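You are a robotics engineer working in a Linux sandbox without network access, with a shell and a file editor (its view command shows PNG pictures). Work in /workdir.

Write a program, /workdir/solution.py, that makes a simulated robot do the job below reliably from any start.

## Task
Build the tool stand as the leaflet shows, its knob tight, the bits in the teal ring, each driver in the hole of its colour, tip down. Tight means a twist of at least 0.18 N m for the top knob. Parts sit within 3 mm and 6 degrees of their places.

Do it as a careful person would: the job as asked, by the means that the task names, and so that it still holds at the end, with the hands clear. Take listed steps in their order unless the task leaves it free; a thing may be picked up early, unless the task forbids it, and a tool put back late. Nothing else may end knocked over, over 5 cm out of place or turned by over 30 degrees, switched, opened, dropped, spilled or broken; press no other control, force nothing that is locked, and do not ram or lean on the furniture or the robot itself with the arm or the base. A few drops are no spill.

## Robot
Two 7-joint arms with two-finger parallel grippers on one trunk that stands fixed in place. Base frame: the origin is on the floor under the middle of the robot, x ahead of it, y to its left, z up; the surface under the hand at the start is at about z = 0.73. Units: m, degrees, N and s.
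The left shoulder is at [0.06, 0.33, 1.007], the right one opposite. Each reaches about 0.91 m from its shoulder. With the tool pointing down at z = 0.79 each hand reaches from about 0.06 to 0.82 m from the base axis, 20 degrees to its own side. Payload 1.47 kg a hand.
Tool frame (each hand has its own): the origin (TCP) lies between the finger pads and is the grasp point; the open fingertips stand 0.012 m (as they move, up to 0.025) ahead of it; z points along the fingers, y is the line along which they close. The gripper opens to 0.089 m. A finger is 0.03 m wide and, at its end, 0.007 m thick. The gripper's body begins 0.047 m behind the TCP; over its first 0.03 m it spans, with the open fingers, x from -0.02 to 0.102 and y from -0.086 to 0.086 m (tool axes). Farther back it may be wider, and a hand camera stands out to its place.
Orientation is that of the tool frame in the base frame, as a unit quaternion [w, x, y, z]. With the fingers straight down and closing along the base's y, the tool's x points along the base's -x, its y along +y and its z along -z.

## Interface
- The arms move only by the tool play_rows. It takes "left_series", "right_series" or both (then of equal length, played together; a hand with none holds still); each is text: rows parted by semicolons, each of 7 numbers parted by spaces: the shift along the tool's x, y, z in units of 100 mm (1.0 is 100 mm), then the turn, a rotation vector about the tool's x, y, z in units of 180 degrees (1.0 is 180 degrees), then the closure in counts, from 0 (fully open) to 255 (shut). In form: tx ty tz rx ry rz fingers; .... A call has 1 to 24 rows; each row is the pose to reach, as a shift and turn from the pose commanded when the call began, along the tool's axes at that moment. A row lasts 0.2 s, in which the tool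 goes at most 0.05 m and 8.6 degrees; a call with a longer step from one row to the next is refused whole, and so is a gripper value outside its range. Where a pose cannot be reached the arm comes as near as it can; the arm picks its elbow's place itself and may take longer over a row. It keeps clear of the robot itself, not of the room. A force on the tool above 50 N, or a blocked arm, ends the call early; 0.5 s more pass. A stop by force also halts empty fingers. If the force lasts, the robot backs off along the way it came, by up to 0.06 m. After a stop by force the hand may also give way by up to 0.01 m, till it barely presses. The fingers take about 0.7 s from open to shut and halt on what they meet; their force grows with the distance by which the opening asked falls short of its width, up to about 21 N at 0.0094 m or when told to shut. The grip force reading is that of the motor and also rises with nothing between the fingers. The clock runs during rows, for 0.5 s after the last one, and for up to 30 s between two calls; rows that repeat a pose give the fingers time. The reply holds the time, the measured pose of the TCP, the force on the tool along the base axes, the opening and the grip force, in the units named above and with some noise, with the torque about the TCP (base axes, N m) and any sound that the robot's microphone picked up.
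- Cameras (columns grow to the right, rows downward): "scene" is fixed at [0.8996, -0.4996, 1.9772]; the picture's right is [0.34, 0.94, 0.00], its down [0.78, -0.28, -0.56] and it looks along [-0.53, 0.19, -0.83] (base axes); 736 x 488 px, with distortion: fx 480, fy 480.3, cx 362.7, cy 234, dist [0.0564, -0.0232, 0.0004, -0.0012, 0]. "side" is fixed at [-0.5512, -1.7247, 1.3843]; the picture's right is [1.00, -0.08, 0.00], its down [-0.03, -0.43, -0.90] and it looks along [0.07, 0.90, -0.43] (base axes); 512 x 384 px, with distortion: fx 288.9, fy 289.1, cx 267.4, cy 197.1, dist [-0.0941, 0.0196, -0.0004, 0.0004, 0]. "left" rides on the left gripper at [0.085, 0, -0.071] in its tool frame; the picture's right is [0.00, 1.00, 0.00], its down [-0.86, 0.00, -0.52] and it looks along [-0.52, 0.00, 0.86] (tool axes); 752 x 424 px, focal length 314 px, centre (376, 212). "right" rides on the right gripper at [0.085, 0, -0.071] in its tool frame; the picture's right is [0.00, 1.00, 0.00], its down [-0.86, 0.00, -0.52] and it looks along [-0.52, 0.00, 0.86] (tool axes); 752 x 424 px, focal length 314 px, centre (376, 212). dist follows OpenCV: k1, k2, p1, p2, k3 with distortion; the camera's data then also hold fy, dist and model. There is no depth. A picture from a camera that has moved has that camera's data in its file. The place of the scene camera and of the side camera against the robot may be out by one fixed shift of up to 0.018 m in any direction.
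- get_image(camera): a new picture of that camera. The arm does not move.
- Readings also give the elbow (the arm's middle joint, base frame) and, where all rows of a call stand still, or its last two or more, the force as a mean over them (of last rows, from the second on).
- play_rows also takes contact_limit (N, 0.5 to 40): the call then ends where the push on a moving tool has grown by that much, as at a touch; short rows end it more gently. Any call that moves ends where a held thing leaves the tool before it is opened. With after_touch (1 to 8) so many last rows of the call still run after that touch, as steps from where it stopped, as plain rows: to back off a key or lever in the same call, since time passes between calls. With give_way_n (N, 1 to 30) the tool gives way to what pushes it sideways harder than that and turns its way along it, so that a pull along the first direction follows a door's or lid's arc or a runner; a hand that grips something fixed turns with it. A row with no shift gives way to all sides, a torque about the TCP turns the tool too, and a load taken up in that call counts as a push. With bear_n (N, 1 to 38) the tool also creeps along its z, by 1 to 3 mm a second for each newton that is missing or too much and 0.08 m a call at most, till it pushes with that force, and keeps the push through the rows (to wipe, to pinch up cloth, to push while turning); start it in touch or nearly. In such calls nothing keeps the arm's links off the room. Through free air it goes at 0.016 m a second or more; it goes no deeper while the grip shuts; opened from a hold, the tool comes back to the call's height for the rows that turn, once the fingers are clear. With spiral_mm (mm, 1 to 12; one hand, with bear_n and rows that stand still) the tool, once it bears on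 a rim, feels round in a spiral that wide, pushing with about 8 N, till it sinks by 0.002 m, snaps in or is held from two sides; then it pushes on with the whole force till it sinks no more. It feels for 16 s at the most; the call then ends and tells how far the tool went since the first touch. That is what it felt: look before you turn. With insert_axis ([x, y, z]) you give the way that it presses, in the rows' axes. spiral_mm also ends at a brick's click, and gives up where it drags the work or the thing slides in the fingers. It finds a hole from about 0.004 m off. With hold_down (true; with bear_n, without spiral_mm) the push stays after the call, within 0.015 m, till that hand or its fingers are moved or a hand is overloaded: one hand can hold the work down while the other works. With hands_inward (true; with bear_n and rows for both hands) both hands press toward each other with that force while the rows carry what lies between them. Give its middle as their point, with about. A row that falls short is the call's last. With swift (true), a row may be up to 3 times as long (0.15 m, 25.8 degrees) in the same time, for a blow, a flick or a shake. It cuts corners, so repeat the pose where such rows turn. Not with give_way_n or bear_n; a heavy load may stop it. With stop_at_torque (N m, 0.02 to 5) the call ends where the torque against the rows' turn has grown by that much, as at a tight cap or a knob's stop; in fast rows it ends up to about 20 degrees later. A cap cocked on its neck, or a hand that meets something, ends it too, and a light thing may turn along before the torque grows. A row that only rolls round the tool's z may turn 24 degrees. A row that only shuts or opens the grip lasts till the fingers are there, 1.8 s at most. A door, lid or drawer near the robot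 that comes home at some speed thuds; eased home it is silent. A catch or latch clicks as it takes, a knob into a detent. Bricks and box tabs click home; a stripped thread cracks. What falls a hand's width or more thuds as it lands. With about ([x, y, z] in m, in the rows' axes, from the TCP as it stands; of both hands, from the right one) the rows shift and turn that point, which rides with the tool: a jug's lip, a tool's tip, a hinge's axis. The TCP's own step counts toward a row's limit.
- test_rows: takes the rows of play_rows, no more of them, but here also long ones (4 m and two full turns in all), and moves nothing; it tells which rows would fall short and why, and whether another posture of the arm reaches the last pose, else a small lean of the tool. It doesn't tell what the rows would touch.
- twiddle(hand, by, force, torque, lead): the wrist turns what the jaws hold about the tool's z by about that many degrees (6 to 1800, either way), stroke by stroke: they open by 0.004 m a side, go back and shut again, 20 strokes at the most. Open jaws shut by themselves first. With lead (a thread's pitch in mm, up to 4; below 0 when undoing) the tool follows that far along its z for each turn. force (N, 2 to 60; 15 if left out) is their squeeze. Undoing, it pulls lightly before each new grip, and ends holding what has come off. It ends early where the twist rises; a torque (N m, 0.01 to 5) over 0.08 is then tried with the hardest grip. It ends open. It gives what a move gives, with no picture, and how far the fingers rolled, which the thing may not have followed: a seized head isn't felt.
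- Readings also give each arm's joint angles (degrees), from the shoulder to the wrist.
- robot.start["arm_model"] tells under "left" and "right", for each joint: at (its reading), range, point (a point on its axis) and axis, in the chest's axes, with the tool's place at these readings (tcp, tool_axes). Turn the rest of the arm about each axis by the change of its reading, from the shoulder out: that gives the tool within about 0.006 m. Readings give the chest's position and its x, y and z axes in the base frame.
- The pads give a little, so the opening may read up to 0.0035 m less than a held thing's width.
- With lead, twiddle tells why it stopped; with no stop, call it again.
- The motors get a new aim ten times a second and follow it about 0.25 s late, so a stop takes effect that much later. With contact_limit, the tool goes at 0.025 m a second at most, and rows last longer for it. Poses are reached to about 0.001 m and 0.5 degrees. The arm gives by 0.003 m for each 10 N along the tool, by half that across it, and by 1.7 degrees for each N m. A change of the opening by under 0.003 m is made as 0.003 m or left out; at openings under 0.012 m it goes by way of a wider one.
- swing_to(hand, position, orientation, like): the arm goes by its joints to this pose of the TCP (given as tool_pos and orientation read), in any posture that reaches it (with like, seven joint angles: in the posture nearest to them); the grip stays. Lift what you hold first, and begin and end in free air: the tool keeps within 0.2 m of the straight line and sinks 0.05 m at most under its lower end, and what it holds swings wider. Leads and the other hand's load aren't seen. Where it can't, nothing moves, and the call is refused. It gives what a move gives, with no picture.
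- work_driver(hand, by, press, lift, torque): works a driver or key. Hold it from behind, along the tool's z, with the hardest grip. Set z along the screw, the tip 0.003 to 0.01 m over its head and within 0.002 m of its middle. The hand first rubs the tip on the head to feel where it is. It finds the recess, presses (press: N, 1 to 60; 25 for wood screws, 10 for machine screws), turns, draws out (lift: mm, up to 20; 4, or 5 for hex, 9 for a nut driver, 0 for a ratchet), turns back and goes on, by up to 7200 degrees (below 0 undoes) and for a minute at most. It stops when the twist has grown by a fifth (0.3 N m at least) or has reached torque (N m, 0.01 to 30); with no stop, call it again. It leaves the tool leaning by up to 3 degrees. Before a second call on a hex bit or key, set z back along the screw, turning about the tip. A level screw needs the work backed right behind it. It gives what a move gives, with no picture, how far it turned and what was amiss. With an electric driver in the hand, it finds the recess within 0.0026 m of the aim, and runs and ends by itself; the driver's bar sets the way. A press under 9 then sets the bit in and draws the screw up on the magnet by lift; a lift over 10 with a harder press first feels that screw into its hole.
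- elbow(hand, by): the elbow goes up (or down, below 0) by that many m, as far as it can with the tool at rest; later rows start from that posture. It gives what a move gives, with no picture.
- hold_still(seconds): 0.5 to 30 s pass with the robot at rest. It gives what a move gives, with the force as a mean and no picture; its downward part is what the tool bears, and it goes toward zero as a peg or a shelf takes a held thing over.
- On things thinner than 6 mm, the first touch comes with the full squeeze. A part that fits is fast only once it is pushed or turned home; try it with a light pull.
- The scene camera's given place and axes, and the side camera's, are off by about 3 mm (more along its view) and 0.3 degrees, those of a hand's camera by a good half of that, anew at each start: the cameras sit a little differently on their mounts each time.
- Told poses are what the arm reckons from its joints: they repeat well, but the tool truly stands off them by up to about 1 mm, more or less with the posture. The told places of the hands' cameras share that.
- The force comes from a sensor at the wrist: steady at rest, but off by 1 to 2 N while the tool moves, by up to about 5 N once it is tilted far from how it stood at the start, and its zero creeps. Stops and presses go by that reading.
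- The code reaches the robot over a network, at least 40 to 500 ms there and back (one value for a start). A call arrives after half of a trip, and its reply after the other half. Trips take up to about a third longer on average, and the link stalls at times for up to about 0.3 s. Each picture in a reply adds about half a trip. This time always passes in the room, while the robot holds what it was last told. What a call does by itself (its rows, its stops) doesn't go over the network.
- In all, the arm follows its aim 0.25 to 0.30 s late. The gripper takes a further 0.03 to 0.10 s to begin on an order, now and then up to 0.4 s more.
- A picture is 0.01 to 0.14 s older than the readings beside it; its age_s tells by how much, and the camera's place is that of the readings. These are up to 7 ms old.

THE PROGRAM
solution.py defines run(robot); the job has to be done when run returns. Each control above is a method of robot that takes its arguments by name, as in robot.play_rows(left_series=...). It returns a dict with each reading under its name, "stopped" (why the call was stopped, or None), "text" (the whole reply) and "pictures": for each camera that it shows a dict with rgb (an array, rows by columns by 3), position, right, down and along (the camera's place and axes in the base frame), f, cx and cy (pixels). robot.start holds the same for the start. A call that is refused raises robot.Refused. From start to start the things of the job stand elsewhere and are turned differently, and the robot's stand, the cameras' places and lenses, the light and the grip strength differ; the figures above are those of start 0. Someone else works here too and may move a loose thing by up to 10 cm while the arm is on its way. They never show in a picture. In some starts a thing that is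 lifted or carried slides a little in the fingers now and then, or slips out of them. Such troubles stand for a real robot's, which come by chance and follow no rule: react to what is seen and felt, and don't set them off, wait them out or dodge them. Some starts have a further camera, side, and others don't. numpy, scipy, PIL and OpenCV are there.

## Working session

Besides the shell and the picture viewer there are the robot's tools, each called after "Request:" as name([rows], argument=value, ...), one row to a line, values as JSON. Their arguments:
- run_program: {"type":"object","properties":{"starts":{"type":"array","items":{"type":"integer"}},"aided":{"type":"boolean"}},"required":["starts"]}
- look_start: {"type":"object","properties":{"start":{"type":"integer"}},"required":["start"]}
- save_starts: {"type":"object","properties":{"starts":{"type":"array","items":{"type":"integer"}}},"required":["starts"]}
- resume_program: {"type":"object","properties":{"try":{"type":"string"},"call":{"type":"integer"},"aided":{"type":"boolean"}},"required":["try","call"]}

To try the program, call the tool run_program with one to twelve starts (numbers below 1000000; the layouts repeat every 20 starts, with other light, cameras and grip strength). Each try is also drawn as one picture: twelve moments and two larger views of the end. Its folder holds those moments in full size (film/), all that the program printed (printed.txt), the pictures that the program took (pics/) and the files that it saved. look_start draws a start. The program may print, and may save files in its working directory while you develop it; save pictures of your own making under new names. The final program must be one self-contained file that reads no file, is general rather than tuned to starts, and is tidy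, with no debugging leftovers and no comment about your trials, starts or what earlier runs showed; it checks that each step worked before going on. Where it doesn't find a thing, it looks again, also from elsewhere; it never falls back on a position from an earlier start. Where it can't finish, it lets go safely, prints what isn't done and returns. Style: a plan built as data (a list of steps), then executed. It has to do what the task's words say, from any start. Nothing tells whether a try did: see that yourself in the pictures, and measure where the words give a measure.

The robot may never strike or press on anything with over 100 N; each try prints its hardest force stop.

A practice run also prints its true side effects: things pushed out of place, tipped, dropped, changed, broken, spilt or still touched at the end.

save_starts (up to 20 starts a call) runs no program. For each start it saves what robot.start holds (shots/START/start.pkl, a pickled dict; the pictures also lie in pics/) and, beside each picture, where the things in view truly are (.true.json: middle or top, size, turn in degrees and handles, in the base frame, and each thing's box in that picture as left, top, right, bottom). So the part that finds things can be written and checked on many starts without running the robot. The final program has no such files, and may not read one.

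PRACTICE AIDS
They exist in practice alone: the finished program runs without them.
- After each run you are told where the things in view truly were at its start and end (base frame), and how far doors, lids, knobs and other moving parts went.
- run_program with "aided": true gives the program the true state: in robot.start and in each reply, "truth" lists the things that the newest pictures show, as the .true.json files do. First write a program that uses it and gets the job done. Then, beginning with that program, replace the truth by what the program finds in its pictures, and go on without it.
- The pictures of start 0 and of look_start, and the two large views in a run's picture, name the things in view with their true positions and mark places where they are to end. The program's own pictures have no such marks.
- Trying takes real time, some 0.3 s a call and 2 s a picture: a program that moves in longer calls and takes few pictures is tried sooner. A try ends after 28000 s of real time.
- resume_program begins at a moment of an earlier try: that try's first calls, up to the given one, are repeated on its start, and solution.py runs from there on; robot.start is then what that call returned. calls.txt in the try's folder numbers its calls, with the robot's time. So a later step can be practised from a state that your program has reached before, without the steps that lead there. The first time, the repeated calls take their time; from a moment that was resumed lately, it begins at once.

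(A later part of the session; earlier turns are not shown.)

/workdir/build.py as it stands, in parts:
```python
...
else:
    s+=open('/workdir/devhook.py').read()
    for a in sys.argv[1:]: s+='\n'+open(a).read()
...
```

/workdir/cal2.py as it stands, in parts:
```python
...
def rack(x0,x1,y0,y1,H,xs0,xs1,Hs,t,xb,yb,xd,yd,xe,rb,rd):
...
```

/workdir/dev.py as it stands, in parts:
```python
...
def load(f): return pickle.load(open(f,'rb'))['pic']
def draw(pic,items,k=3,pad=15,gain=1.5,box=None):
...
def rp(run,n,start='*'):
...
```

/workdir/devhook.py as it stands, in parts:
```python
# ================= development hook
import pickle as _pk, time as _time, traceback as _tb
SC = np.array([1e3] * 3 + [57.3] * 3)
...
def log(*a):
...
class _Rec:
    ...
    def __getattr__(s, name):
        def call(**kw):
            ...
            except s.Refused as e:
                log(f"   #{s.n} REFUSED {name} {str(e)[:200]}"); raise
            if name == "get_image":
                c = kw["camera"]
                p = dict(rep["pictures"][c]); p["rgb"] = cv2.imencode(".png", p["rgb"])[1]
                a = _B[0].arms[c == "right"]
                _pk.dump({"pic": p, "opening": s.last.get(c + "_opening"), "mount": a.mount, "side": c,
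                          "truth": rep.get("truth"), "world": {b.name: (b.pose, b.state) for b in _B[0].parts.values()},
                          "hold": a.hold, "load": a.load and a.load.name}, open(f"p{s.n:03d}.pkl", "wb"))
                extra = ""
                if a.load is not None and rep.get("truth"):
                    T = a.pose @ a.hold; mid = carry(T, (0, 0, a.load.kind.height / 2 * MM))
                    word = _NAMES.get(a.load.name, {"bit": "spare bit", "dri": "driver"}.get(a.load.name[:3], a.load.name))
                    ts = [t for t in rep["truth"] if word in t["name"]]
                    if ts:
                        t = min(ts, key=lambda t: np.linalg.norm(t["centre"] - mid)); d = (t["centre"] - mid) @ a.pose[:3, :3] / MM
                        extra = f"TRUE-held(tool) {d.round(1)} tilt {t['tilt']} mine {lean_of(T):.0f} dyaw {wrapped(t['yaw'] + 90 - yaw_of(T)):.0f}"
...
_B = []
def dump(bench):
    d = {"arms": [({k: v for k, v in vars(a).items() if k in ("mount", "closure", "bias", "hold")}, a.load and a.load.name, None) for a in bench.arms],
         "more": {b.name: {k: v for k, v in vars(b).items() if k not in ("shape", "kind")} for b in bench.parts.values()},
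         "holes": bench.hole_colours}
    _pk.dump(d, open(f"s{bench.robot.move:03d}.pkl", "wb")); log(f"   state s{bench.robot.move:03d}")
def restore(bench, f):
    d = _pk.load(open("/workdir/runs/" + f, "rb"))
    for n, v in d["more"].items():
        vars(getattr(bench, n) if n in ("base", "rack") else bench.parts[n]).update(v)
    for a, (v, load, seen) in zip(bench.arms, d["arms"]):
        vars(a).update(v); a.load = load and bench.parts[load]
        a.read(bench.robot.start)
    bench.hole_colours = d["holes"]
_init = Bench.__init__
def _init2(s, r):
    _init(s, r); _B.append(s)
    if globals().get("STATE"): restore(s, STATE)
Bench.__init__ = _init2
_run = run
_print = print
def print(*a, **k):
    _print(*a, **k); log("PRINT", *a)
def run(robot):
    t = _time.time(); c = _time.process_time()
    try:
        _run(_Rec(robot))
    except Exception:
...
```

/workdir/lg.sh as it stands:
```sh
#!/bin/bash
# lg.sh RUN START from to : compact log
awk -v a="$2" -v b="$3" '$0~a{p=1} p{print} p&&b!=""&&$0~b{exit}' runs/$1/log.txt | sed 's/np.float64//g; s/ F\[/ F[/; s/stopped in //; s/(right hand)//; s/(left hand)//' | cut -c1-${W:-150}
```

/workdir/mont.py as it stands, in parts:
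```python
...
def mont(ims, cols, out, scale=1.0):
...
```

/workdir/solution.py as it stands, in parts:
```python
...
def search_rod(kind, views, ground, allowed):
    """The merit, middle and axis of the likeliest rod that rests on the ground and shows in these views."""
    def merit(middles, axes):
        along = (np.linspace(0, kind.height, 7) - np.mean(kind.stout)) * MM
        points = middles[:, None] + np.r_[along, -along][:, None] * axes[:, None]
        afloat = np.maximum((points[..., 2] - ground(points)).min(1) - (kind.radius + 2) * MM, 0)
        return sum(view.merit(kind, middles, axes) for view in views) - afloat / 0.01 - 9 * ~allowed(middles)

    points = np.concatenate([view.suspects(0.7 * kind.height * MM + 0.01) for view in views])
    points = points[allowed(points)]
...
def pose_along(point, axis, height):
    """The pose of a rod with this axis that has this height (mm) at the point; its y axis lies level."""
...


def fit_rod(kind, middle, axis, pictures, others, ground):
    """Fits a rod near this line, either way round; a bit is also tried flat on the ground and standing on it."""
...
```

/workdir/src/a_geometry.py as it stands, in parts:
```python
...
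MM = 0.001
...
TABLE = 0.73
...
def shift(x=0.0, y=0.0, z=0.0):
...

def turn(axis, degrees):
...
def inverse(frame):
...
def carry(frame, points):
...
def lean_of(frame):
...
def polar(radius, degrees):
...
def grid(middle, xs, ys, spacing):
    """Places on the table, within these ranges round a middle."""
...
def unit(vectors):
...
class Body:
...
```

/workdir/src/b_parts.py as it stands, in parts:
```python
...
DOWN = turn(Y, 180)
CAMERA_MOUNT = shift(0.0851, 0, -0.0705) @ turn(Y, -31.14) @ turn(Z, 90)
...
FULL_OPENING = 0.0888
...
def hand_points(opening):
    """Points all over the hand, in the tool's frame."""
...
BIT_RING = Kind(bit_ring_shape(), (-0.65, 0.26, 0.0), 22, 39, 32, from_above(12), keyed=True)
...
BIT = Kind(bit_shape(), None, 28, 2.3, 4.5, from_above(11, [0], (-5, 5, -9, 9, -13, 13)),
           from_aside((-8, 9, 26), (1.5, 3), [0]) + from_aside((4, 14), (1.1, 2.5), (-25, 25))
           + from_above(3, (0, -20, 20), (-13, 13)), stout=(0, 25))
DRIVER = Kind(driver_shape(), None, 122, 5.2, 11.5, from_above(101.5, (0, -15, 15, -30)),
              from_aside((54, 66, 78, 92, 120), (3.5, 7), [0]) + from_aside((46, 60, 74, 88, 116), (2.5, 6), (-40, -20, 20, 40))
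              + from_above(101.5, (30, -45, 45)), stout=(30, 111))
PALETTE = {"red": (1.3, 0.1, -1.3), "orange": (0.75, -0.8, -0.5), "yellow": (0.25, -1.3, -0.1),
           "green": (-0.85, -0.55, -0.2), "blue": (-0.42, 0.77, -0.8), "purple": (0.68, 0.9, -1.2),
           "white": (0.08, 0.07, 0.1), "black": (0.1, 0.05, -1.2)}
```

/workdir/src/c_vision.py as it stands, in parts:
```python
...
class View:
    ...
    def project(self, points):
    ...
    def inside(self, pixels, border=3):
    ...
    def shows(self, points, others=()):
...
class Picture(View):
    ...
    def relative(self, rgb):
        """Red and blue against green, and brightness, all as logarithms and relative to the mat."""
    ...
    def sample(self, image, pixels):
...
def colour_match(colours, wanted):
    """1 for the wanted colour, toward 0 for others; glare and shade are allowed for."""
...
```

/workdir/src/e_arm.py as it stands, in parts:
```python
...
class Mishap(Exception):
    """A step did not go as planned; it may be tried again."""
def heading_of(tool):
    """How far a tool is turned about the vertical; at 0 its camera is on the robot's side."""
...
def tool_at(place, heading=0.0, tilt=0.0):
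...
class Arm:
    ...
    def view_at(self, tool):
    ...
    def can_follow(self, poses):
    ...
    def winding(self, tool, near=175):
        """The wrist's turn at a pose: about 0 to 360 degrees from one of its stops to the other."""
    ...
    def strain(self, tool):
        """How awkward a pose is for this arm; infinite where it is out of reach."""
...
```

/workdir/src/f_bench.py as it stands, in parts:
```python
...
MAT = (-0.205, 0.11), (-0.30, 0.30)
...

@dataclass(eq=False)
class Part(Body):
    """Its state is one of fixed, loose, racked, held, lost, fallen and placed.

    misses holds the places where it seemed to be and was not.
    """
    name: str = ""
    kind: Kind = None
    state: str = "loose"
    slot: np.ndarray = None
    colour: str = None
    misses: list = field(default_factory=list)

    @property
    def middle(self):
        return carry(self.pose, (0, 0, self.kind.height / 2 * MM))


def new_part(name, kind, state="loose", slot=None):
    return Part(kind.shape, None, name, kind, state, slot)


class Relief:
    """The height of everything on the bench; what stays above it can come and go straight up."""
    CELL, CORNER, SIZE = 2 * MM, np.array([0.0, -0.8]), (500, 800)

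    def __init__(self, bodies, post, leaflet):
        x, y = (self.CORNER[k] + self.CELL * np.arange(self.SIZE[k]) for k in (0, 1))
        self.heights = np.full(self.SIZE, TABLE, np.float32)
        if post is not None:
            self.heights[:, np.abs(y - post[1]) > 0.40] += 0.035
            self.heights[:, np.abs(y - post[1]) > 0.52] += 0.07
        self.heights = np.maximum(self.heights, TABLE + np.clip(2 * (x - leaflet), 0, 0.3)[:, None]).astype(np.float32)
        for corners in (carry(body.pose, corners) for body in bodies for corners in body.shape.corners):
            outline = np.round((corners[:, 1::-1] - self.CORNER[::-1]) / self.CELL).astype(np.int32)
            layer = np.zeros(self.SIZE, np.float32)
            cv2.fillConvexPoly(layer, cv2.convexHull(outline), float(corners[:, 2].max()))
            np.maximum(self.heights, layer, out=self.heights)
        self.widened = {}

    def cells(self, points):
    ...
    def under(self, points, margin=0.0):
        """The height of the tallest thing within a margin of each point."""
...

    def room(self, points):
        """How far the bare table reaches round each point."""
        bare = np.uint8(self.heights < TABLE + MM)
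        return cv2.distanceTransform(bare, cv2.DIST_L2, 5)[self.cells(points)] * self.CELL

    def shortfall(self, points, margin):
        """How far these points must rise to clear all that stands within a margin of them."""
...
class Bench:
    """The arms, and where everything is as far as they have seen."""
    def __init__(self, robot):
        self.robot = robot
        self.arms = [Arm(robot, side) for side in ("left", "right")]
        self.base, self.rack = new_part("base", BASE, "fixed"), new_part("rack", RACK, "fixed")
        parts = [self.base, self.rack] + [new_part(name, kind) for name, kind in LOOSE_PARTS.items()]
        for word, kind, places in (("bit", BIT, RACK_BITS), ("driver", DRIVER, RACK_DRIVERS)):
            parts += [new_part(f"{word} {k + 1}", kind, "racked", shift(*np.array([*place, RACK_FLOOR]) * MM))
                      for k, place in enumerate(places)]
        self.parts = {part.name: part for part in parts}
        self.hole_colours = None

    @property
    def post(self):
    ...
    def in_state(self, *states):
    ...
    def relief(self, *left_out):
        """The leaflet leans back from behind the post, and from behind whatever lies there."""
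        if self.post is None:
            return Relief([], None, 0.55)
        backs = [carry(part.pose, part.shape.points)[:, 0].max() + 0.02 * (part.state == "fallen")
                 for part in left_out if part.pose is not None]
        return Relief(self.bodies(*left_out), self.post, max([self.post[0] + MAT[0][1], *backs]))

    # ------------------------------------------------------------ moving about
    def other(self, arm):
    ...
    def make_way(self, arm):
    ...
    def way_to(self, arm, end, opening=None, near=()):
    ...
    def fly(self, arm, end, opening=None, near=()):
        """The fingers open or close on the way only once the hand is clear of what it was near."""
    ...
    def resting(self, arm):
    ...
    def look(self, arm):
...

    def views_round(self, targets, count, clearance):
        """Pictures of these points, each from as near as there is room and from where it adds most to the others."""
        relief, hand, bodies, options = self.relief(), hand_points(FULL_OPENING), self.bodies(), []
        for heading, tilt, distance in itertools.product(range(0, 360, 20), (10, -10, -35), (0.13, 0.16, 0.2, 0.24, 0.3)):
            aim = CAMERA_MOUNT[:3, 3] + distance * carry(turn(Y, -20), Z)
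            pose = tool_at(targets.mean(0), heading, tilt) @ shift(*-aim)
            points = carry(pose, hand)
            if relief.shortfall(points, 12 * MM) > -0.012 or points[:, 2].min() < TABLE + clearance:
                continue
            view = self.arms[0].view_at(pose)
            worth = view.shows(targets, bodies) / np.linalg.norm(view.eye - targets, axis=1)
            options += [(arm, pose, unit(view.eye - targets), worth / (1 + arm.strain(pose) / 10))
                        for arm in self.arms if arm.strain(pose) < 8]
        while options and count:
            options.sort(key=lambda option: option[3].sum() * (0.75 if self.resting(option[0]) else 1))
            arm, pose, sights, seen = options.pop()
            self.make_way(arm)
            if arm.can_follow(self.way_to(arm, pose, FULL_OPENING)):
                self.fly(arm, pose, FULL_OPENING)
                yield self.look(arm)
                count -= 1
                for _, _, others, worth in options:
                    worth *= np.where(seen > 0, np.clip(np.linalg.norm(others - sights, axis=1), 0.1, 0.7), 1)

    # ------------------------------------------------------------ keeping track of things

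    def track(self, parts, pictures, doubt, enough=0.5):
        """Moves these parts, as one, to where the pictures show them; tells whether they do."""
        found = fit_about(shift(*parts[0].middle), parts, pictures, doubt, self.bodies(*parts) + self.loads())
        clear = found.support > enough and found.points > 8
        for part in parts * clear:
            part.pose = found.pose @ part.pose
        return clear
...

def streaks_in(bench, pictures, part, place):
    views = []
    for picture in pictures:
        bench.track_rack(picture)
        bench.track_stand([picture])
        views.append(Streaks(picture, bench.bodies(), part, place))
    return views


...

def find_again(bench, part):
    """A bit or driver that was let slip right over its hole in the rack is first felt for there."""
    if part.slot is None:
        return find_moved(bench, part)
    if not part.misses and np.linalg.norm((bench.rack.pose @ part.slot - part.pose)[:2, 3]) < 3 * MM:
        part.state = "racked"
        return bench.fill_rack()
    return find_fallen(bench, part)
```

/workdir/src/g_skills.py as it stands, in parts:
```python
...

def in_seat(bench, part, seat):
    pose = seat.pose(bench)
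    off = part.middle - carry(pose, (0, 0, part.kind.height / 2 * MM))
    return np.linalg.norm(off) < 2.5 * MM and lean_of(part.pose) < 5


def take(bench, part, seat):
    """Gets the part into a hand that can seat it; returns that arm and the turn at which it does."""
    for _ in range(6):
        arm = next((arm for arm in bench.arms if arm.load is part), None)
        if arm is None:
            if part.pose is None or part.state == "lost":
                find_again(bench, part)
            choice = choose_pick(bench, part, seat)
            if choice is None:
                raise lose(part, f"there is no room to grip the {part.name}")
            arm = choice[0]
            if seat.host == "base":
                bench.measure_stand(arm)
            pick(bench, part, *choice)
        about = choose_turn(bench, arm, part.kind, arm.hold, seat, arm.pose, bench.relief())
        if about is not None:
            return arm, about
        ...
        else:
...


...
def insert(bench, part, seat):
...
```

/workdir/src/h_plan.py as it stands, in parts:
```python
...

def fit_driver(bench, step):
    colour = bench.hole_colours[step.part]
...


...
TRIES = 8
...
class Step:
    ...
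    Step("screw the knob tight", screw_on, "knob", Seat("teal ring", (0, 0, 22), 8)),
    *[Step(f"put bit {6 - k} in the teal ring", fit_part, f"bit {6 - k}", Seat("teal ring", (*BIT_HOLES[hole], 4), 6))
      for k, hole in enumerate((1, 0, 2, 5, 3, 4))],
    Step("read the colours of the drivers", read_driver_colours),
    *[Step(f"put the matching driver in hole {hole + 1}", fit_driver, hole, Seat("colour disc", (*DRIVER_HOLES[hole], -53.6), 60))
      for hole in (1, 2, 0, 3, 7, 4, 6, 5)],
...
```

```bash
cd /workdir && mkdir -p v/src_ctx4_a && cp src/*.py v/src_ctx4_a/ && cat > src/d_rods.py <<'E'


# ---------------------------------------------------------------- finding a fallen bit or driver

class Changes:
    """Where a picture differs from an earlier one from the same place, but for the things known to have moved."""

    def __init__(self, picture, earlier, bodies, moved, part):
        self.picture = picture
        self.pixels = np.dstack(np.indices(picture.rgb.shape[:2])[::-1]).astype(np.float32)
        self.rays = np.insert((self.pixels - picture.centre) / picture.focal, 2, 1, -1) @ picture.camera[:3, :3].T
        self.depth = self.depth_of(bodies + picture.blockers)
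        known = self.depth_of(moved) < np.minimum(self.depth + 2 * MM, self.depth_of([]))
        self.telling = cv2.dilate(np.uint8(known | (self.depth <= self.depth_of(picture.blockers)) & (self.depth < 0.11)),
                                  np.ones((5, 5))) == 0
        width = 2 * part.kind.radius * MM * picture.focal / 0.2
        odd = self.difference(earlier, width)
        self.odd = odd
        self.strength = np.clip(odd / (2 * np.percentile(odd, 80) + 0.03) - 0.3, 0, 1) * self.telling
        if part.colour is not None:
            self.strength *= np.sqrt(colour_match(picture.relative(picture.rgb), PALETTE[part.colour]))

    def depth_of(self, bodies):
        """How far ahead each pixel meets one of these bodies, or else the table."""
        picture = self.picture
        depth = (TABLE - picture.eye[2]) / np.minimum(self.rays[..., 2], -0.02)
        for body in bodies:
            local = inverse(body.pose)
            for (normals, offsets), corners in zip(body.shape.solids, body.shape.corners):
                pixels = np.clip(picture.project(carry(body.pose, corners)), 0, picture.size).astype(int)
                box = tuple(slice(low, high + 1) for low, high in zip(pixels.min(0)[::-1], pixels.max(0)[::-1]))
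                rate = self.rays[box] @ (normals @ local[:3, :3]).T
                crossing = (offsets - normals @ carry(local, picture.eye)) / np.where(rate == 0, 1e-12, rate)
                enters = np.where(rate < 0, crossing, 0).max(-1)
                hit = (0 < enters) & (enters < np.where(rate >= 0, crossing, np.inf).min(-1)) & (enters < depth[box])
                depth[box][hit] = enters[hit]
        return depth

    def difference(self, earlier, width):
        """The change in tone at each pixel, without slight shifts and without changes of light over wide areas."""
        picture = self.picture
        places = earlier.project(picture.eye + self.rays * self.depth[..., None])
        greys = [np.uint8(rgb.mean(-1)) for rgb in (picture.rgb, picture.sample(earlier.rgb, places))]
        flow = cv2.DISOpticalFlow_create(cv2.DISOPTICAL_FLOW_PRESET_MEDIUM).calc(*greys, None)
        changes = []
        for slip in (0, np.clip(flow, -4, 4)):
            now, before = np.log(picture.rgb + 20), np.log(picture.sample(earlier.rgb, places + slip) + 20)
            ratio = np.uint8(np.clip(128.5 + 128 * (now - before), 0, 255))
            now -= cv2.medianBlur(ratio, 2 * int(2.5 * width) + 1) / 128 - 1
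            near = np.ones((3, 3))
            changes.append(np.abs(now - np.clip(now, cv2.erode(before, near), cv2.dilate(before, near))).max(-1))
        return np.minimum(*changes)

    def read(self, points):
        """How much has changed at these points, and whether the picture can tell."""
        pixels = self.picture.project(points)
        column, row = np.moveaxis(np.clip(pixels + 0.5, 0, self.picture.size - 1).astype(int), -1, 0)
        ahead = (points - self.picture.eye) @ self.picture.camera[:3, 2]
        tells = self.picture.inside(pixels) & (ahead < self.depth[row, column] + 2 * MM) & self.telling[row, column]
        return self.strength[row, column] * tells, tells

    def merit(self, kind, middles, axes):
        """High where all along a rod's stout part has changed, but not on both sides of it or beyond its ends."""
        middles, half = middles[:, None], np.ptp(kind.stout) / 2 * MM * axes[:, None]
        across = np.cross(axes[:, None], unit(middles - self.picture.eye))
        line, aside = middles + np.linspace(-0.95, 0.95, 8)[:, None] * half, kind.radius * MM * unit(across)
        (one, tells), (other, _) = (self.read(line + side * aside) for side in (-0.45, 0.45))
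        flanks = np.minimum(*(self.read(line[:, 1::2] + side * aside)[0] for side in (-2.5, 2.5)))
        beyond = self.read(middles + np.c_[[-1.35, 1.35]] * half)[0]
        size = np.linalg.norm(across[:, 0], axis=-1) + 0.15
        return size * (((one + other) / 2 - 0.35 * tells).mean(1) - 0.7 * flanks.mean(1) - 0.1 * beyond.mean(1))

    def suspects(self, height):
        """Points along the rays through the changes, from the surface behind them up to this height."""
        found = np.flatnonzero(self.strength > 0.5)
        found = found[::1 + len(found) // 8000]
        depths = self.depth.ravel()[found, None] - np.arange(2 * MM, height, 3 * MM)
        return (self.picture.eye + self.rays.reshape(-1, 1, 3)[found] * depths[..., None]).reshape(-1, 3)


def search_rod(kind, views, ground, allowed):
    """The merit, middle and axis of the likeliest rod that rests on the ground and shows in these views."""
    def merit(middles, axes):
        along = (np.linspace(0, kind.height, 7) - np.mean(kind.stout)) * MM
        points = middles[:, None] + np.r_[along, -along][:, None] * axes[:, None]
        afloat = np.maximum((points[..., 2] - ground(points)).min(1) - (kind.radius + 2) * MM, 0)
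        return sum(view.merit(kind, middles, axes) for view in views) - afloat / 0.01 - 9 * ~allowed(middles)

    points = np.concatenate([view.suspects(0.7 * kind.height * MM + 0.01) for view in views])
    points = points[allowed(points)]
    agreement = sum(strength - 0.35 * tells for strength, tells in (view.read(points) for view in views))
    points = points[np.argsort(-agreement)[:20000]]
    points = points[np.sort(np.unique(np.round(points / (1.2 * kind.radius * MM)), axis=0, return_index=True)[1])][:600]
    rises = np.linspace(0, 1, 100) ** 1.5
    axes = np.c_[polar(np.sqrt(1 - rises[:, None] ** 2), 137.5 * np.arange(100)), rises]
    middles, axes = np.repeat(points, len(axes), 0), np.tile(axes, (len(points), 1))
    merits, found = merit(middles, axes), [(0.0, None, None)]
    length, chance = np.ptp(kind.stout) * MM, np.random.default_rng(0)
    while len(found) < 12 and np.any(merits > 0):
        middle, axis = middles[merits.argmax()], axes[merits.argmax()]
        merits[(np.linalg.norm(middles - middle, axis=1) < length / 2) & (np.abs(axes @ axis) > 0.7)] = 0
        for scale in (1, 0.6, 0.35, 0.2):
            noise = scale * np.r_[np.zeros((1, 7)), chance.normal(size=(300, 7))]
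            tried = (middle + 0.6 * kind.radius * MM * noise[:, :3] + 0.15 * length * noise[:, 3:4] * axis,
                     unit(axis + 0.12 * noise[:, 4:]))
            rated = merit(*tried)
            middle, axis = (values[rated.argmax()] for values in tried)
        found.append((rated.max(), middle, axis))
    return max(found, key=lambda entry: entry[0])
E
sed -n '/^def pose_along/,$p' v/src_ctx4_a/d_rods.py | sed '1i\\n' >> src/d_rods.py
python3 - <<'E'
s=open('/workdir/src/f_bench.py').read()
a=s.index('    def views_round(self'); b=s.index('    # ------------------------------------------------------------ keeping track')
s=s[:a]+'''    def choose_views(self, targets, aims, count, relief):
        """Arms and poses that show these points, each as near as there is room and where it adds most to the others."""
        hand, bodies, options, chosen = hand_points(FULL_OPENING), self.bodies(), [], []
        for aim, heading, tilt in itertools.product(aims, range(0, 360, 20), (10, -10, -35)):
            for distance in (0.13, 0.16, 0.19, 0.22, 0.26, 0.3):
                pose = tool_at(aim, heading, tilt) @ shift(*-CAMERA_MOUNT[:3, 3] - distance * carry(turn(Y, -20), Z))
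                arms = [arm for arm in self.arms if arm.strain(pose) < 6]
                if arms and relief.shortfall(carry(pose, hand), 12 * MM) < -0.02:
                    view = arms[0].view_at(pose)
                    worth = view.shows(targets, bodies) / np.linalg.norm(view.eye - targets, axis=1)
                    options += [(arm, pose, unit(view.eye - targets), worth / (1 + arm.strain(pose) / 10)) for arm in arms]
                    break
        while options and len(chosen) < count:
            options.sort(key=lambda option: option[3].sum() * (0.9 if self.resting(option[0]) else 1))
            arm, pose, sights, seen = options.pop()
            chosen.append((arm, pose))
            for _, _, others, worth in options:
                worth *= np.where(seen > 0, np.clip(np.linalg.norm(others - sights, axis=1), 0.1, 0.6), 1)
        return chosen

    def visit(self, views):
        """The pictures from those of these views that can be reached, by their place in the list."""
        pictures = {}
        for k in sorted(range(len(views)), key=lambda k: (self.resting(views[k][0]), views[k][0].side, views[k][0].winding(views[k][1]))):
            arm, pose = views[k]
            self.make_way(arm)
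            if arm.can_follow(self.way_to(arm, pose, FULL_OPENING)):
                self.fly(arm, pose, FULL_OPENING)
                pictures[k] = self.look(arm)
        return pictures

'''+s[b:]
a=s.index('def streaks_in('); b=s.index('def find_again(')
s=s[:a]+'''@dataclass
class Record:
    """Pictures of the bench, with the views that they were taken from and the poses that the parts had."""
    views: list
    pictures: dict
    poses: dict


def record_bench(bench, kind):
    """Takes the pictures against which a part of this kind will show if it falls."""
    middle = (bench.post + bench.rack.pose[:3, 3]) / 2
    targets = np.r_[grid(middle, (-0.1, 0.13), (-0.2, 0.2), 0.016), grid(middle, (-0.22, 0.2), (-0.3, 0.4), 0.035)]
    rim = np.c_[polar(0.052, np.arange(0, 360, 12)), np.zeros(30)]
    targets = np.concatenate([targets + 4 * MM * Z] + [bench.post + rim * scale + height * Z for scale, height in
                                                       ((1, 0.03), (1, 0.085), (0.6, 0.085), (0.6, 0.11))])
    aims = [bench.post + 0.05 * Z, middle, bench.rack.pose[:3, 3] + 0.03 * X]
    views = bench.choose_views(targets, aims, 8, bench.relief().with_stray(kind))
    bench.record = Record(views, bench.visit(views), {part: part.pose for part in bench.bodies()})


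def changes_for(bench, part):
    record, pictures = bench.record, bench.visit(bench.record.views)
    moved = [Body(other.shape, pose) for other, before in record.poses.items() if other.slot is not None and other.state != "racked"
             and (other.state != "placed" or np.linalg.norm(before - other.pose) > 0.01)
             for pose in [before] + [other.pose] * (other.state == "placed")]
    log("CHANGES", part.name, {k: picture.number for k, picture in pictures.items()}, {k: picture.number for k, picture in record.pictures.items()})
    return [Changes(picture, record.pictures[k], bench.bodies(), moved, part) for k, picture in pictures.items() if k in record.pictures]


def look_closer(bench, part, middle, axis, ground):
    """Checks a suspect from close by; keeps the part's pose if it is there."""
    kind, others = part.kind, bench.bodies()
    part.pose, part.state = pose_along(middle, axis, np.mean(kind.stout)), "fallen"
    line = middle + np.outer(np.linspace(-0.5, 0.5, 9) * kind.height * MM, axis)
    line[:, 2] = np.maximum(line[:, 2], TABLE + 2 * MM)
    relief = bench.relief()
    part.state = "lost"
    views = bench.choose_views(line, [middle], 3, relief)
    part.state = "fallen"
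    pictures = bench.visit(views)
    log("CLOSER", part.name, [picture.number for picture in pictures.values()], middle.round(4).tolist(), axis.round(3).tolist())
    found = fit_rod(kind, middle, axis, list(pictures.values()), others, ground)
    part.pose, part.state = found.pose, "fallen" if found.support > 0.3 else "lost"
    return part.state == "fallen"


def find_fallen(bench, part):
    """Looks for a bit or driver by what has changed on the bench."""
    def allowed(points):
        missed = sum(np.linalg.norm(points - miss, axis=-1) < 0.3 * part.kind.height * MM for miss in part.misses)
        return (missed < 2) & (points[:, 0] < bench.post[0] + 0.2)

    relief, views = Relief(bench.bodies(), None, 1.0), changes_for(bench, part)
    for _ in range(4):
        merit, middle, axis = search_rod(part.kind, views, lambda points: relief.under(points, 2 * MM), allowed)
        log("suspect", round(merit, 2), None if middle is None else (middle / MM).round(), axis)
        if merit < 0.2:
            break
        if look_closer(bench, part, middle, axis, relief.under):
            return
        part.misses += [middle] * 2
    part.misses.clear()
    raise Mishap(f"the {part.name} is nowhere to be seen")


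'''+s[b:]
s=s.replace('''    def room(self, points):''','''    def with_stray(self, kind):
        """Makes room for a bit or driver that may stand or lean anywhere."""
        length = kind.height * MM
        spread = cv2.dilate(self.heights, np.ones((1 + int(length / 2 / self.CELL),) * 2))
        self.heights, self.widened = np.maximum(self.heights, np.minimum(spread + 0.8 * length, TABLE + 0.2)), {}
        return self

    def room(self, points):''')
s=s.replace('''        return Relief(self.bodies(*left_out), self.post, max([self.post[0] + MAT[0][1], *backs]))
''','''        relief = Relief(self.bodies(*left_out), self.post, max([self.post[0] + MAT[0][1], *backs]))
        for part in self.in_state("lost"):
            if part.kind.stout:
                relief.with_stray(part.kind)
        return relief
''')
s=s.replace("self.hole_colours = None\n","self.hole_colours, self.record = None, None\n")
open('/workdir/src/f_bench.py','w').write(s)
s=open('/workdir/src/h_plan.py').read()
s=s.replace('''def fit_driver(''','''def note_bench(bench, step):
    record_bench(bench, step.part)


def fit_driver(''')
s=s.replace('''    *[Step(f"put bit''','''    Step("note how the bench looks before the bits", note_bench, BIT),
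    *[Step(f"put bit''')
s=s.replace('''    *[Step(f"put the matching''','''    Step("note how the bench looks before the drivers", note_bench, DRIVER),
    *[Step(f"put the matching''')
open('/workdir/src/h_plan.py','w').write(s)
s=open('/workdir/src/g_skills.py').read()
a=s.index('def in_seat('); b=s.index('def take(')
s=s[:a]+s[b:]
open('/workdir/src/g_skills.py','w').write(s)
s=open('/workdir/devhook.py').read()
s=s.replace('''         "holes": bench.hole_colours}''','''         "holes": bench.hole_colours, "dir": _os.getcwd(),
         "record": bench.record and ([(a.side, p) for a, p in bench.record.views], {k: (p.source, p.number) for k, p in bench.record.pictures.items()}, {q.name: p for q, p in bench.record.poses.items()})}''')
s=s.replace('''    bench.hole_colours = d["holes"]
''','''    bench.hole_colours = d["holes"]
    if d.get("record"):
        v, pics, poses = d["record"]; P = {}
        for k, (src, n) in pics.items():
            src = src or f.split("/")[0]
            e = _pk.load(open(f"/workdir/runs/{src}/p{n:03d}.pkl", "rb"))
            P[k] = Picture(dict(e["pic"], rgb=cv2.imdecode(e["pic"]["rgb"], 1)), e["mount"], e["opening"]); P[k].source, P[k].number = src, n
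        bench.record = Record([(bench.arms[a == "right"], p) for a, p in v], P, {bench.parts[n]: p for n, p in poses.items()})
_look = Arm.look
def _look2(s):
    p = _look(s); p.number, p.source = s.robot.n, None
    return p
Arm.look = _look2
''')
s=s.replace("import pickle as _pk,","import os as _os, pickle as _pk,")
s=s.replace('''"hold": a.hold,''','''"colours": {b.name: b.colour for b in _B[0].parts.values()}, "hold": a.hold,''')
open('/workdir/devhook.py','w').write(s)
E
cat > v/x.py <<'E'
DROPS=['bit','driver']; SEED=2; TRIES=3; RATE=0.6; SPAN=(0.05,0.95)
E
python3 build.py v/x.py v/inject.py
cat > v/t_views.py <<'E'
import sys,time; sys.path.insert(0,'/workdir')
exec(open('dev.py').read())
class R:
    start=pickle.load(open('shots/1/start.pkl','rb'))
def mk(f):
    b=Bench(R); d=pickle.load(open(f,'rb'))
    for n,v in d['more'].items(): vars(b.parts[n]).update(v)
    return b
if __name__=='__main__':
    b=mk('runs/012_start1/s100.pkl'); b.visit=lambda v:{}
    for k in (BIT,DRIVER):
        t=time.time(); record_bench(b,k); print(time.time()-t)
        for a,p in b.record.views: print(a.side,((p[:3,3]-b.post)/MM).round(),((carry(p,CAMERA_MOUNT[:3,3])-b.post)/MM).round(),round(heading_of(p)),round(lean_of(p@DOWN)),round(a.strain(p),1))
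E
python3 v/t_views.py
```

```text
4.9401445388793945
left [ -92. -102.  117.] [-202. -102.  126.] 0 35 0.0
left [-42. -85. 171.] [  13. -131.  256.] 140 10 0.6
right [ -48. -265.  117.] [-103. -361.  125.] 60 35 1.3
left [  7.  12. 186.] [ 55.  95. 241.] -120 10 1.0
right [-125.  -15.  163.] [-210.   56.  172.] -40 35 0.7
right [  38. -223.  204.] [ 128. -256.  259.] 160 10 0.8
left [-12.  69. 167.] [-31. 177. 176.] -80 35 1.1
right [ -53. -114.  170.] [-144. -147.  225.] 20 10 0.0
2.0333094596862793
left [-124. -102.  140.] [-234. -102.  149.] 0 35 0.0
left [-19.   0. 261.] [ 52.  -0. 345.] 180 10 0.8
left [-125. -190.  163.] [-210. -260.  172.] 40 35 0.6
left [-68. 117. 213.] [-123.  213.  222.] -60 35 1.2
right [ -33. -205.  211.] [  39. -205.  295.] 180 10 0.8
left [ 24. 134. 213.] [ 43. 242. 222.] -100 35 1.0
left [-54.   0. 255.] [-150.    0.  310.] 0 10 0.0
left [ 51.  18. 255.] [141.  51. 310.] -160 10 0.8
```

Request:
run_program(starts=[5], aided=true)

```text
start 5: the program ran to its end; ended at 1726 s after 805 calls; force stops 0; side effects: none; picture: runs/016_start5/film.png
truly, at the start (base frame, m): well disc middle [0.432, 0.067, 0.744], turned 93.0 degrees; spacer tube middle [0.35, -0.192, 0.745], turned -44.0 degrees; colour disc middle [0.598, 0.104, 0.741], turned 89.0 degrees; bit ring middle [0.4, -0.36, 0.741], turned -37.0 degrees; precision driver middle [0.614, -0.277, 0.795], turned -90.0 degrees; precision driver middle [0.576, -0.313, 0.795], turned -90.0 degrees; precision driver middle [0.614, -0.349, 0.795], turned -90.0 degrees; precision driver middle [0.576, -0.241, 0.795], turned -90.0 degrees; precision driver middle [0.576, -0.349, 0.795], turned -90.0 degrees; precision driver middle [0.614, -0.313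, 0.795], turned -90.0 degrees; precision driver middle [0.576, -0.277, 0.795], turned -90.0 degrees; precision driver middle [0.614, -0.241, 0.795], turned -90.0 degrees; spare bit middle [0.498, -0.233, 0.748], turned -90.0 degrees; spare bit middle [0.498, -0.258, 0.748], turned -90.0 degrees; spare bit middle [0.498, -0.283, 0.748], turned -90.0 degrees; spare bit middle [0.498, -0.308, 0.748], turned -90.0 degrees
truly, at the end (base frame, m): well disc middle [0.538, -0.093, 0.762], turned -84.0 degrees; spacer tube middle [0.538, -0.092, 0.791], turned -108.0 degrees; colour disc middle [0.538, -0.093, 0.817], turned -85.0 degrees; bit ring middle [0.535, -0.092, 0.854], turned -165.0 degrees; precision driver middle [0.614, -0.277, 0.795], turned -90.0 degrees; precision driver middle [0.576, -0.313, 0.795], turned -90.0 degrees; precision driver middle [0.614, -0.349, 0.795], turned -90.0 degrees; precision driver middle [0.576, -0.241, 0.795], turned -90.0 degrees; precision driver middle [0.576, -0.349, 0.795], turned -90.0 degrees; precision driver middle [0.614, -0.313, 0.795], turned -46.0 degrees; precision driver middle [0.576, -0.277, 0.795], turned -90.0 degrees; precision driver middle [0.614, -0.241, 0.795], turned -90.0 degrees; spare bit middle [0.372, -0.358, 0.744], turned -61.0 degrees; spare bit middle [0.388, -0.332, 0.744], turned -97.0 degrees; spare bit middle [0.389, 0.17, 0.732], turned 88.0 degrees; top knob middle [0.396, -0.35, 0.741], turned -10.0 degrees
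put the teal ring on the post: the teal ring did not go home
put the teal ring on the post: the teal ring did not go home
put the teal ring on the post: the teal ring did not go home
FAILED put the teal ring on the post
screw the knob tight: the fingers missed the knob
put bit 6 in the teal ring: dropped on purpose
put bit 6 in the teal ring: there is no room to grip the bit 6
put bit 4 in the teal ring: dropped on purpose
put bit 4 in the teal ring: there is no room to grip the bit 4
put bit 4 in the teal ring: there is no room to grip the bit 4
FAILED put bit 4 in the teal ring
put bit 2 in the teal ring: dropped on purpose
put bit 2 in the teal ring: there is no room to grip the bit 2
put bit 2 in the teal ring: the fingers missed the bit 2
FAILED put bit 2 in the teal ring
put bit 1 in the teal ring: dropped on purpose
put the matching driver in hole 2: dropped on purpose
put the matching driver in hole 2: the driver 6 is nowhere to be seen
"solution.py", line 1393, in find_fallen
    if look_closer(bench, part, middle, axis, relief.under):
       ~~~~~~~~~~~^^^^^^^^^^^^^^^^^^^^^^^^^^^^^^^^^^^^^^^^^
  File "solution.py", line 1376, in look_closer
    found = fit_rod(kind, middle, axis, list(pictures.values()), others, ground)
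  File "solution.py", line 785, in fit_rod
    pose = shift(*slides[sum(picture.rate(kind.shape, pose, slides) for picture in pictures).argmax()]) @ pose
                         ^^^^^^^^^^^^^^^^^^^^^^^^^^^^^^^^^^^^^^^^^^^^^^^^^^^^^^^^^^^^^^^^^^^^^^^^^^
AttributeError: 'int' object has no attribute 'argmax'
```

```bash
cd /workdir && W=200 ./lg.sh 016_start5 "put the teal ring on" "screw the knob" | head -50
```

```text
== put the teal ring on the post
   state s081
   #83 t213 play21 l [0.3005, 0.421, 1.0393] o0.0887 F[0.1, 0.1, 0.1] J[-6, -45, -10, 142, -7, 84, -138] 
option 3.6 True right 220 Grip(height=(12.0), tilt=0, offset=0, depth=0, cost=0.0)
   #86 t218 play16 r [0.5123, -0.0955, 0.9053] o0.0887 F[0.2, 0.0, -0.2] J[18, 11, 10, 114, -2, 55, -162] 
   #87 pic right 
   #88 t222 play9 r [0.5193, -0.0723, 0.9047] o0.0887 F[0.2, -0.2, -0.4] J[23, 14, 6, 110, -2, 56, -106] 
   #89 pic right 
  fit ['base'] [1.  0.2 0.8 0.  0.  0.3] 0.77 1227
   #90 t227 play13 r [0.3996, -0.3611, 0.8035] o0.05 F[0.4, 0.1, -0.4] J[5, -6, -10, 155, -1, 31, -158] 
   #91 pic right 
  fit ['teal ring'] [ 0.7  0.6  0.2  0.  -0.   0.1] 0.78 290
   #92 t230 play10 r [0.3994, -0.36, 0.7661] o0.05 F[0.1, -0.1, 0.0] J[5, 2, -10, 156, 0, 23, -159] 
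   #93 t232 play2 r [0.3996, -0.3601, 0.7663] o0.0316 F[0.0, -0.2, -0.1] J[5, 2, -10, 156, 0, 23, -158] 
gripped 0.0316 [ 0.  -0.2 -0.1]
   #94 t233 play3 r [0.3991, -0.3599, 0.787] o0.0316 F[0.2, 0.0, -0.9] J[5, -3, -10, 155, -2, 27, -157] 
   #95 pic right TRUE-held(tool) [ 0.1 -0.4 -0. ] tilt 0 mine 0 dyaw -60
  fit [''] [ 0.1 -0.1 -0.1 -0.   0.1 -0.1] 0.73 227
   #97 t239 play19 r [0.5399, -0.0906, 0.9069] o0.0316 F[0.0, 0.0, -0.8] J[23, 16, 4, 107, -2, 57, -12] 
   #98 pic right TRUE-held(tool) [0.3 0.  1. ] tilt 1 mine 0 dyaw -60
  fit [''] [-0.1  0.   0.1  0.1  0.   0. ] 0.68 233
   #99 t243 play23 r [0.5396, -0.09, 0.8795] o0.0316 F[0.6, 0.4, 0.2] J[22, 18, 4, 109, -2, 53, -13] row 13 : CONTACT
lower True [-0.3   0.36 15.44] [0.6 0.4 0.2] [0.04 0.01 0.  ]
   #100 t245 play10 r [0.5397, -0.0899, 0.8795] o0.0316 F[0.5, 0.2, 0.0] J[22, 18, 4, 109, -2, 53, -13] row 4 : CONTACT
lower on [-0.2   0.46 15.44] [0.5 0.2 0. ] [0.04 0.01 0.  ]
   #101 t262 play2 r [0.5361, -0.0935, 0.8783] o0.0313 F[-0.8, -0.4, 6.7] J[22, 17, 4, 110, -2, 52, -10]  the right tool went since the first touch: [-0.0034, -0.0033, -0.0011]
spiral [-3.8  -3.14 14.24] [-0.8 -0.4  6.7] [ 0.02  0.08 -0.02]
   #102 t264 play10 r [0.5359, -0.0936, 0.8785] o0.0313 F[1.9, 0.9, 0.0] J[22, 17, 4, 111, -2, 52, -10] row 3 : CONTACT
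lower on [-4.   -3.24 14.44] [1.9 0.9 0. ] [ 0.02 -0.04 -0.01]
   #103 t266 play5 r [0.5347, -0.0941, 0.9018] o0.0313 F[-0.1, 0.1, -1.0] J[22, 15, 5, 109, -2, 56, -10] 
PRINT put the teal ring on the post: the teal ring did not go home
   #105 t267 play3 r [0.5395, -0.0898, 0.9061] o0.0313 F[0.1, -0.1, -0.9] J[22, 16, 5, 107, -2, 57, -12] 
   #106 pic right TRUE-held(tool) [ 0.4 -0.4  0.1] tilt 0 mine 0 dyaw -62
  fit [''] [ 0.2 -0.1 -0.5  0.2 -0.   2.3] 0.7 227
   #107 t271 play23 r [0.5404, -0.0901, 0.882] o0.0313 F[0.4, 0.0, 0.0] J[22, 18, 5, 109, -3, 53, -14] row 12 : CONTACT
lower True [ 0.66  0.32 18.4 ] [0.4 0.  0. ] [0.01 0.03 0.  ]
   #108 t273 play12 r [0.5403, -0.0903, 0.8819] o0.0313 F[0.2, -0.1, 0.2] J[22, 18, 5, 109, -3, 53, -14] row 4 : CONTACT
lower on [ 0.56  0.12 18.3 ] [ 0.2 -0.1  0.2] [0.01 0.03 0.  ]
   #109 t290 play2 r [0.5337, -0.0943, 0.8786] o0.0313 F[8.9, -5.6, 8.5] J[22, 16, 5, 111, -3, 52, -11]  the right tool went since the first touch: [-0.0068, -0.004, -0.0032]
spiral [-6.04 -3.88 15.  ] [ 8.9 -5.6  8.5] [-0.17 -0.29 -0.09]
   #110 t292 play10 r [0.5339, -0.0943, 0.8786] o0.0313 F[0.9, 0.0, 0.0] J[22, 16, 5, 111, -3, 52, -11] row 4 : CONTACT
lower on [-5.84 -3.88 15.  ] [0.9 0.  0. ] [ 0.01  0.02 -0.03]
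   #111 t294 play5 r [0.5334, -0.0936, 0.9013] o0.0313 F[0.1, 0.0, -0.9] J[22, 15, 6, 110, -3, 55, -11] 
PRINT put the teal ring on the post: the teal ring did not go home
   #113 t296 play3 r [0.5402, -0.0906, 0.9057] o0.0313 F[0.1, 0.1, -0.7] J[21, 16, 6, 107, -2, 57, -14] 
   #114 pic right TRUE-held(tool) [ 0.2 -0.1  0.1] tilt 1 mine 0 dyaw -61
  fit [''] [-0.1 -0.   0.  -0.2  0.2  0.3] 0.69 225
   #115 t299 play22 r [0.5404, -0.0907, 0.8818] o0.0313 F[0.2, 0.0, 0.2] J[21, 18, 6, 109, -3, 54, -14] row 11 : CONTACT
lower True [ 0.38 -0.27 18.09] [0.2 0.  0.2] [0.01 0.   0.  ]
   #116 t301 play12 r [0.5404, -0.0907, 0.8817] o0.0313 F[0.1, 0.0, 0.1] J[21, 18, 6, 109, -3, 54, -14] row 4 : CONTACT
```

```bash
cd /workdir && grep "spot" runs/016_start5/log.txt | head -20; cat > v/s3.py <<'E'
import sys; sys.path.insert(0,'/workdir'); sys.path.insert(0,'/workdir/v')
from s1 import *
ims=[]
pic,d=rp(16,91); P=d['world']['teal ring'][0]
for n in (8,14,91,95):
    pic,d=rp(16,n)
    Q=P if n!=95 else pic.tool@d['hold']
    u=pic.project(carry(Q,(0,0,.02))).astype(int); r=40 if n<90 else 120
    print(u)
    if not pic.inside(u): continue
    box=(max(u[0]-r,0),max(u[1]-r,0),u[0]+r,u[1]+r)
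    ims+=[draw(pic,[],k=200/r,box=box),draw(pic,[(BIT_RING.shape,Q)],k=200/r,box=box)]
mont(ims,4,'v/a.png')
E
ls runs/016_start5/p0[012]*; python3 v/s3.py
```

```text
spot base 0.86 (array([540.5 , -89.16, 729.66]), 3)
spot rack 0.88 (array([ 499.26, -294.77,  729.5 ]), 0)
spot well disc 0.95 (array([431.08,  66.16, 730.22]), -178)
spot colour disc 0.86 (array([597.1 , 103.75, 729.65]), 179)
spot teal ring 0.82 (array([ 398.95, -360.7 ,  730.08]), 113)
spot spacer tube 0.91 (array([ 349.48, -192.37,  729.82]), 0)
spot knob 0.72 (array([393.49, -78.45, 729.87]), 0)
spot knob 0.74 (array([434.41,   9.93, 729.96]), 0)
runs/016_start5/p006.pkl
runs/016_start5/p008.pkl
runs/016_start5/p012.pkl
runs/016_start5/p018.pkl
runs/016_start5/p020.pkl
runs/016_start5/p023.pkl
runs/016_start5/p027.pkl
[242 180]Traceback (most recent call last):
  File "/workdir/v/s3.py", line 6, in <module>
    pic,d=rp(16,n)
          ~~^^^^^^
  File "<string>", line 18, in rp
IndexError: list index out of range
```

```bash
cd /workdir && sed -i 's/(8,14,91,95)/(8,18,91,95)/' v/s3.py && python3 v/s3.py
```

```text
[242 180]
[-118 -177]
[376 229]
[379 287]
```

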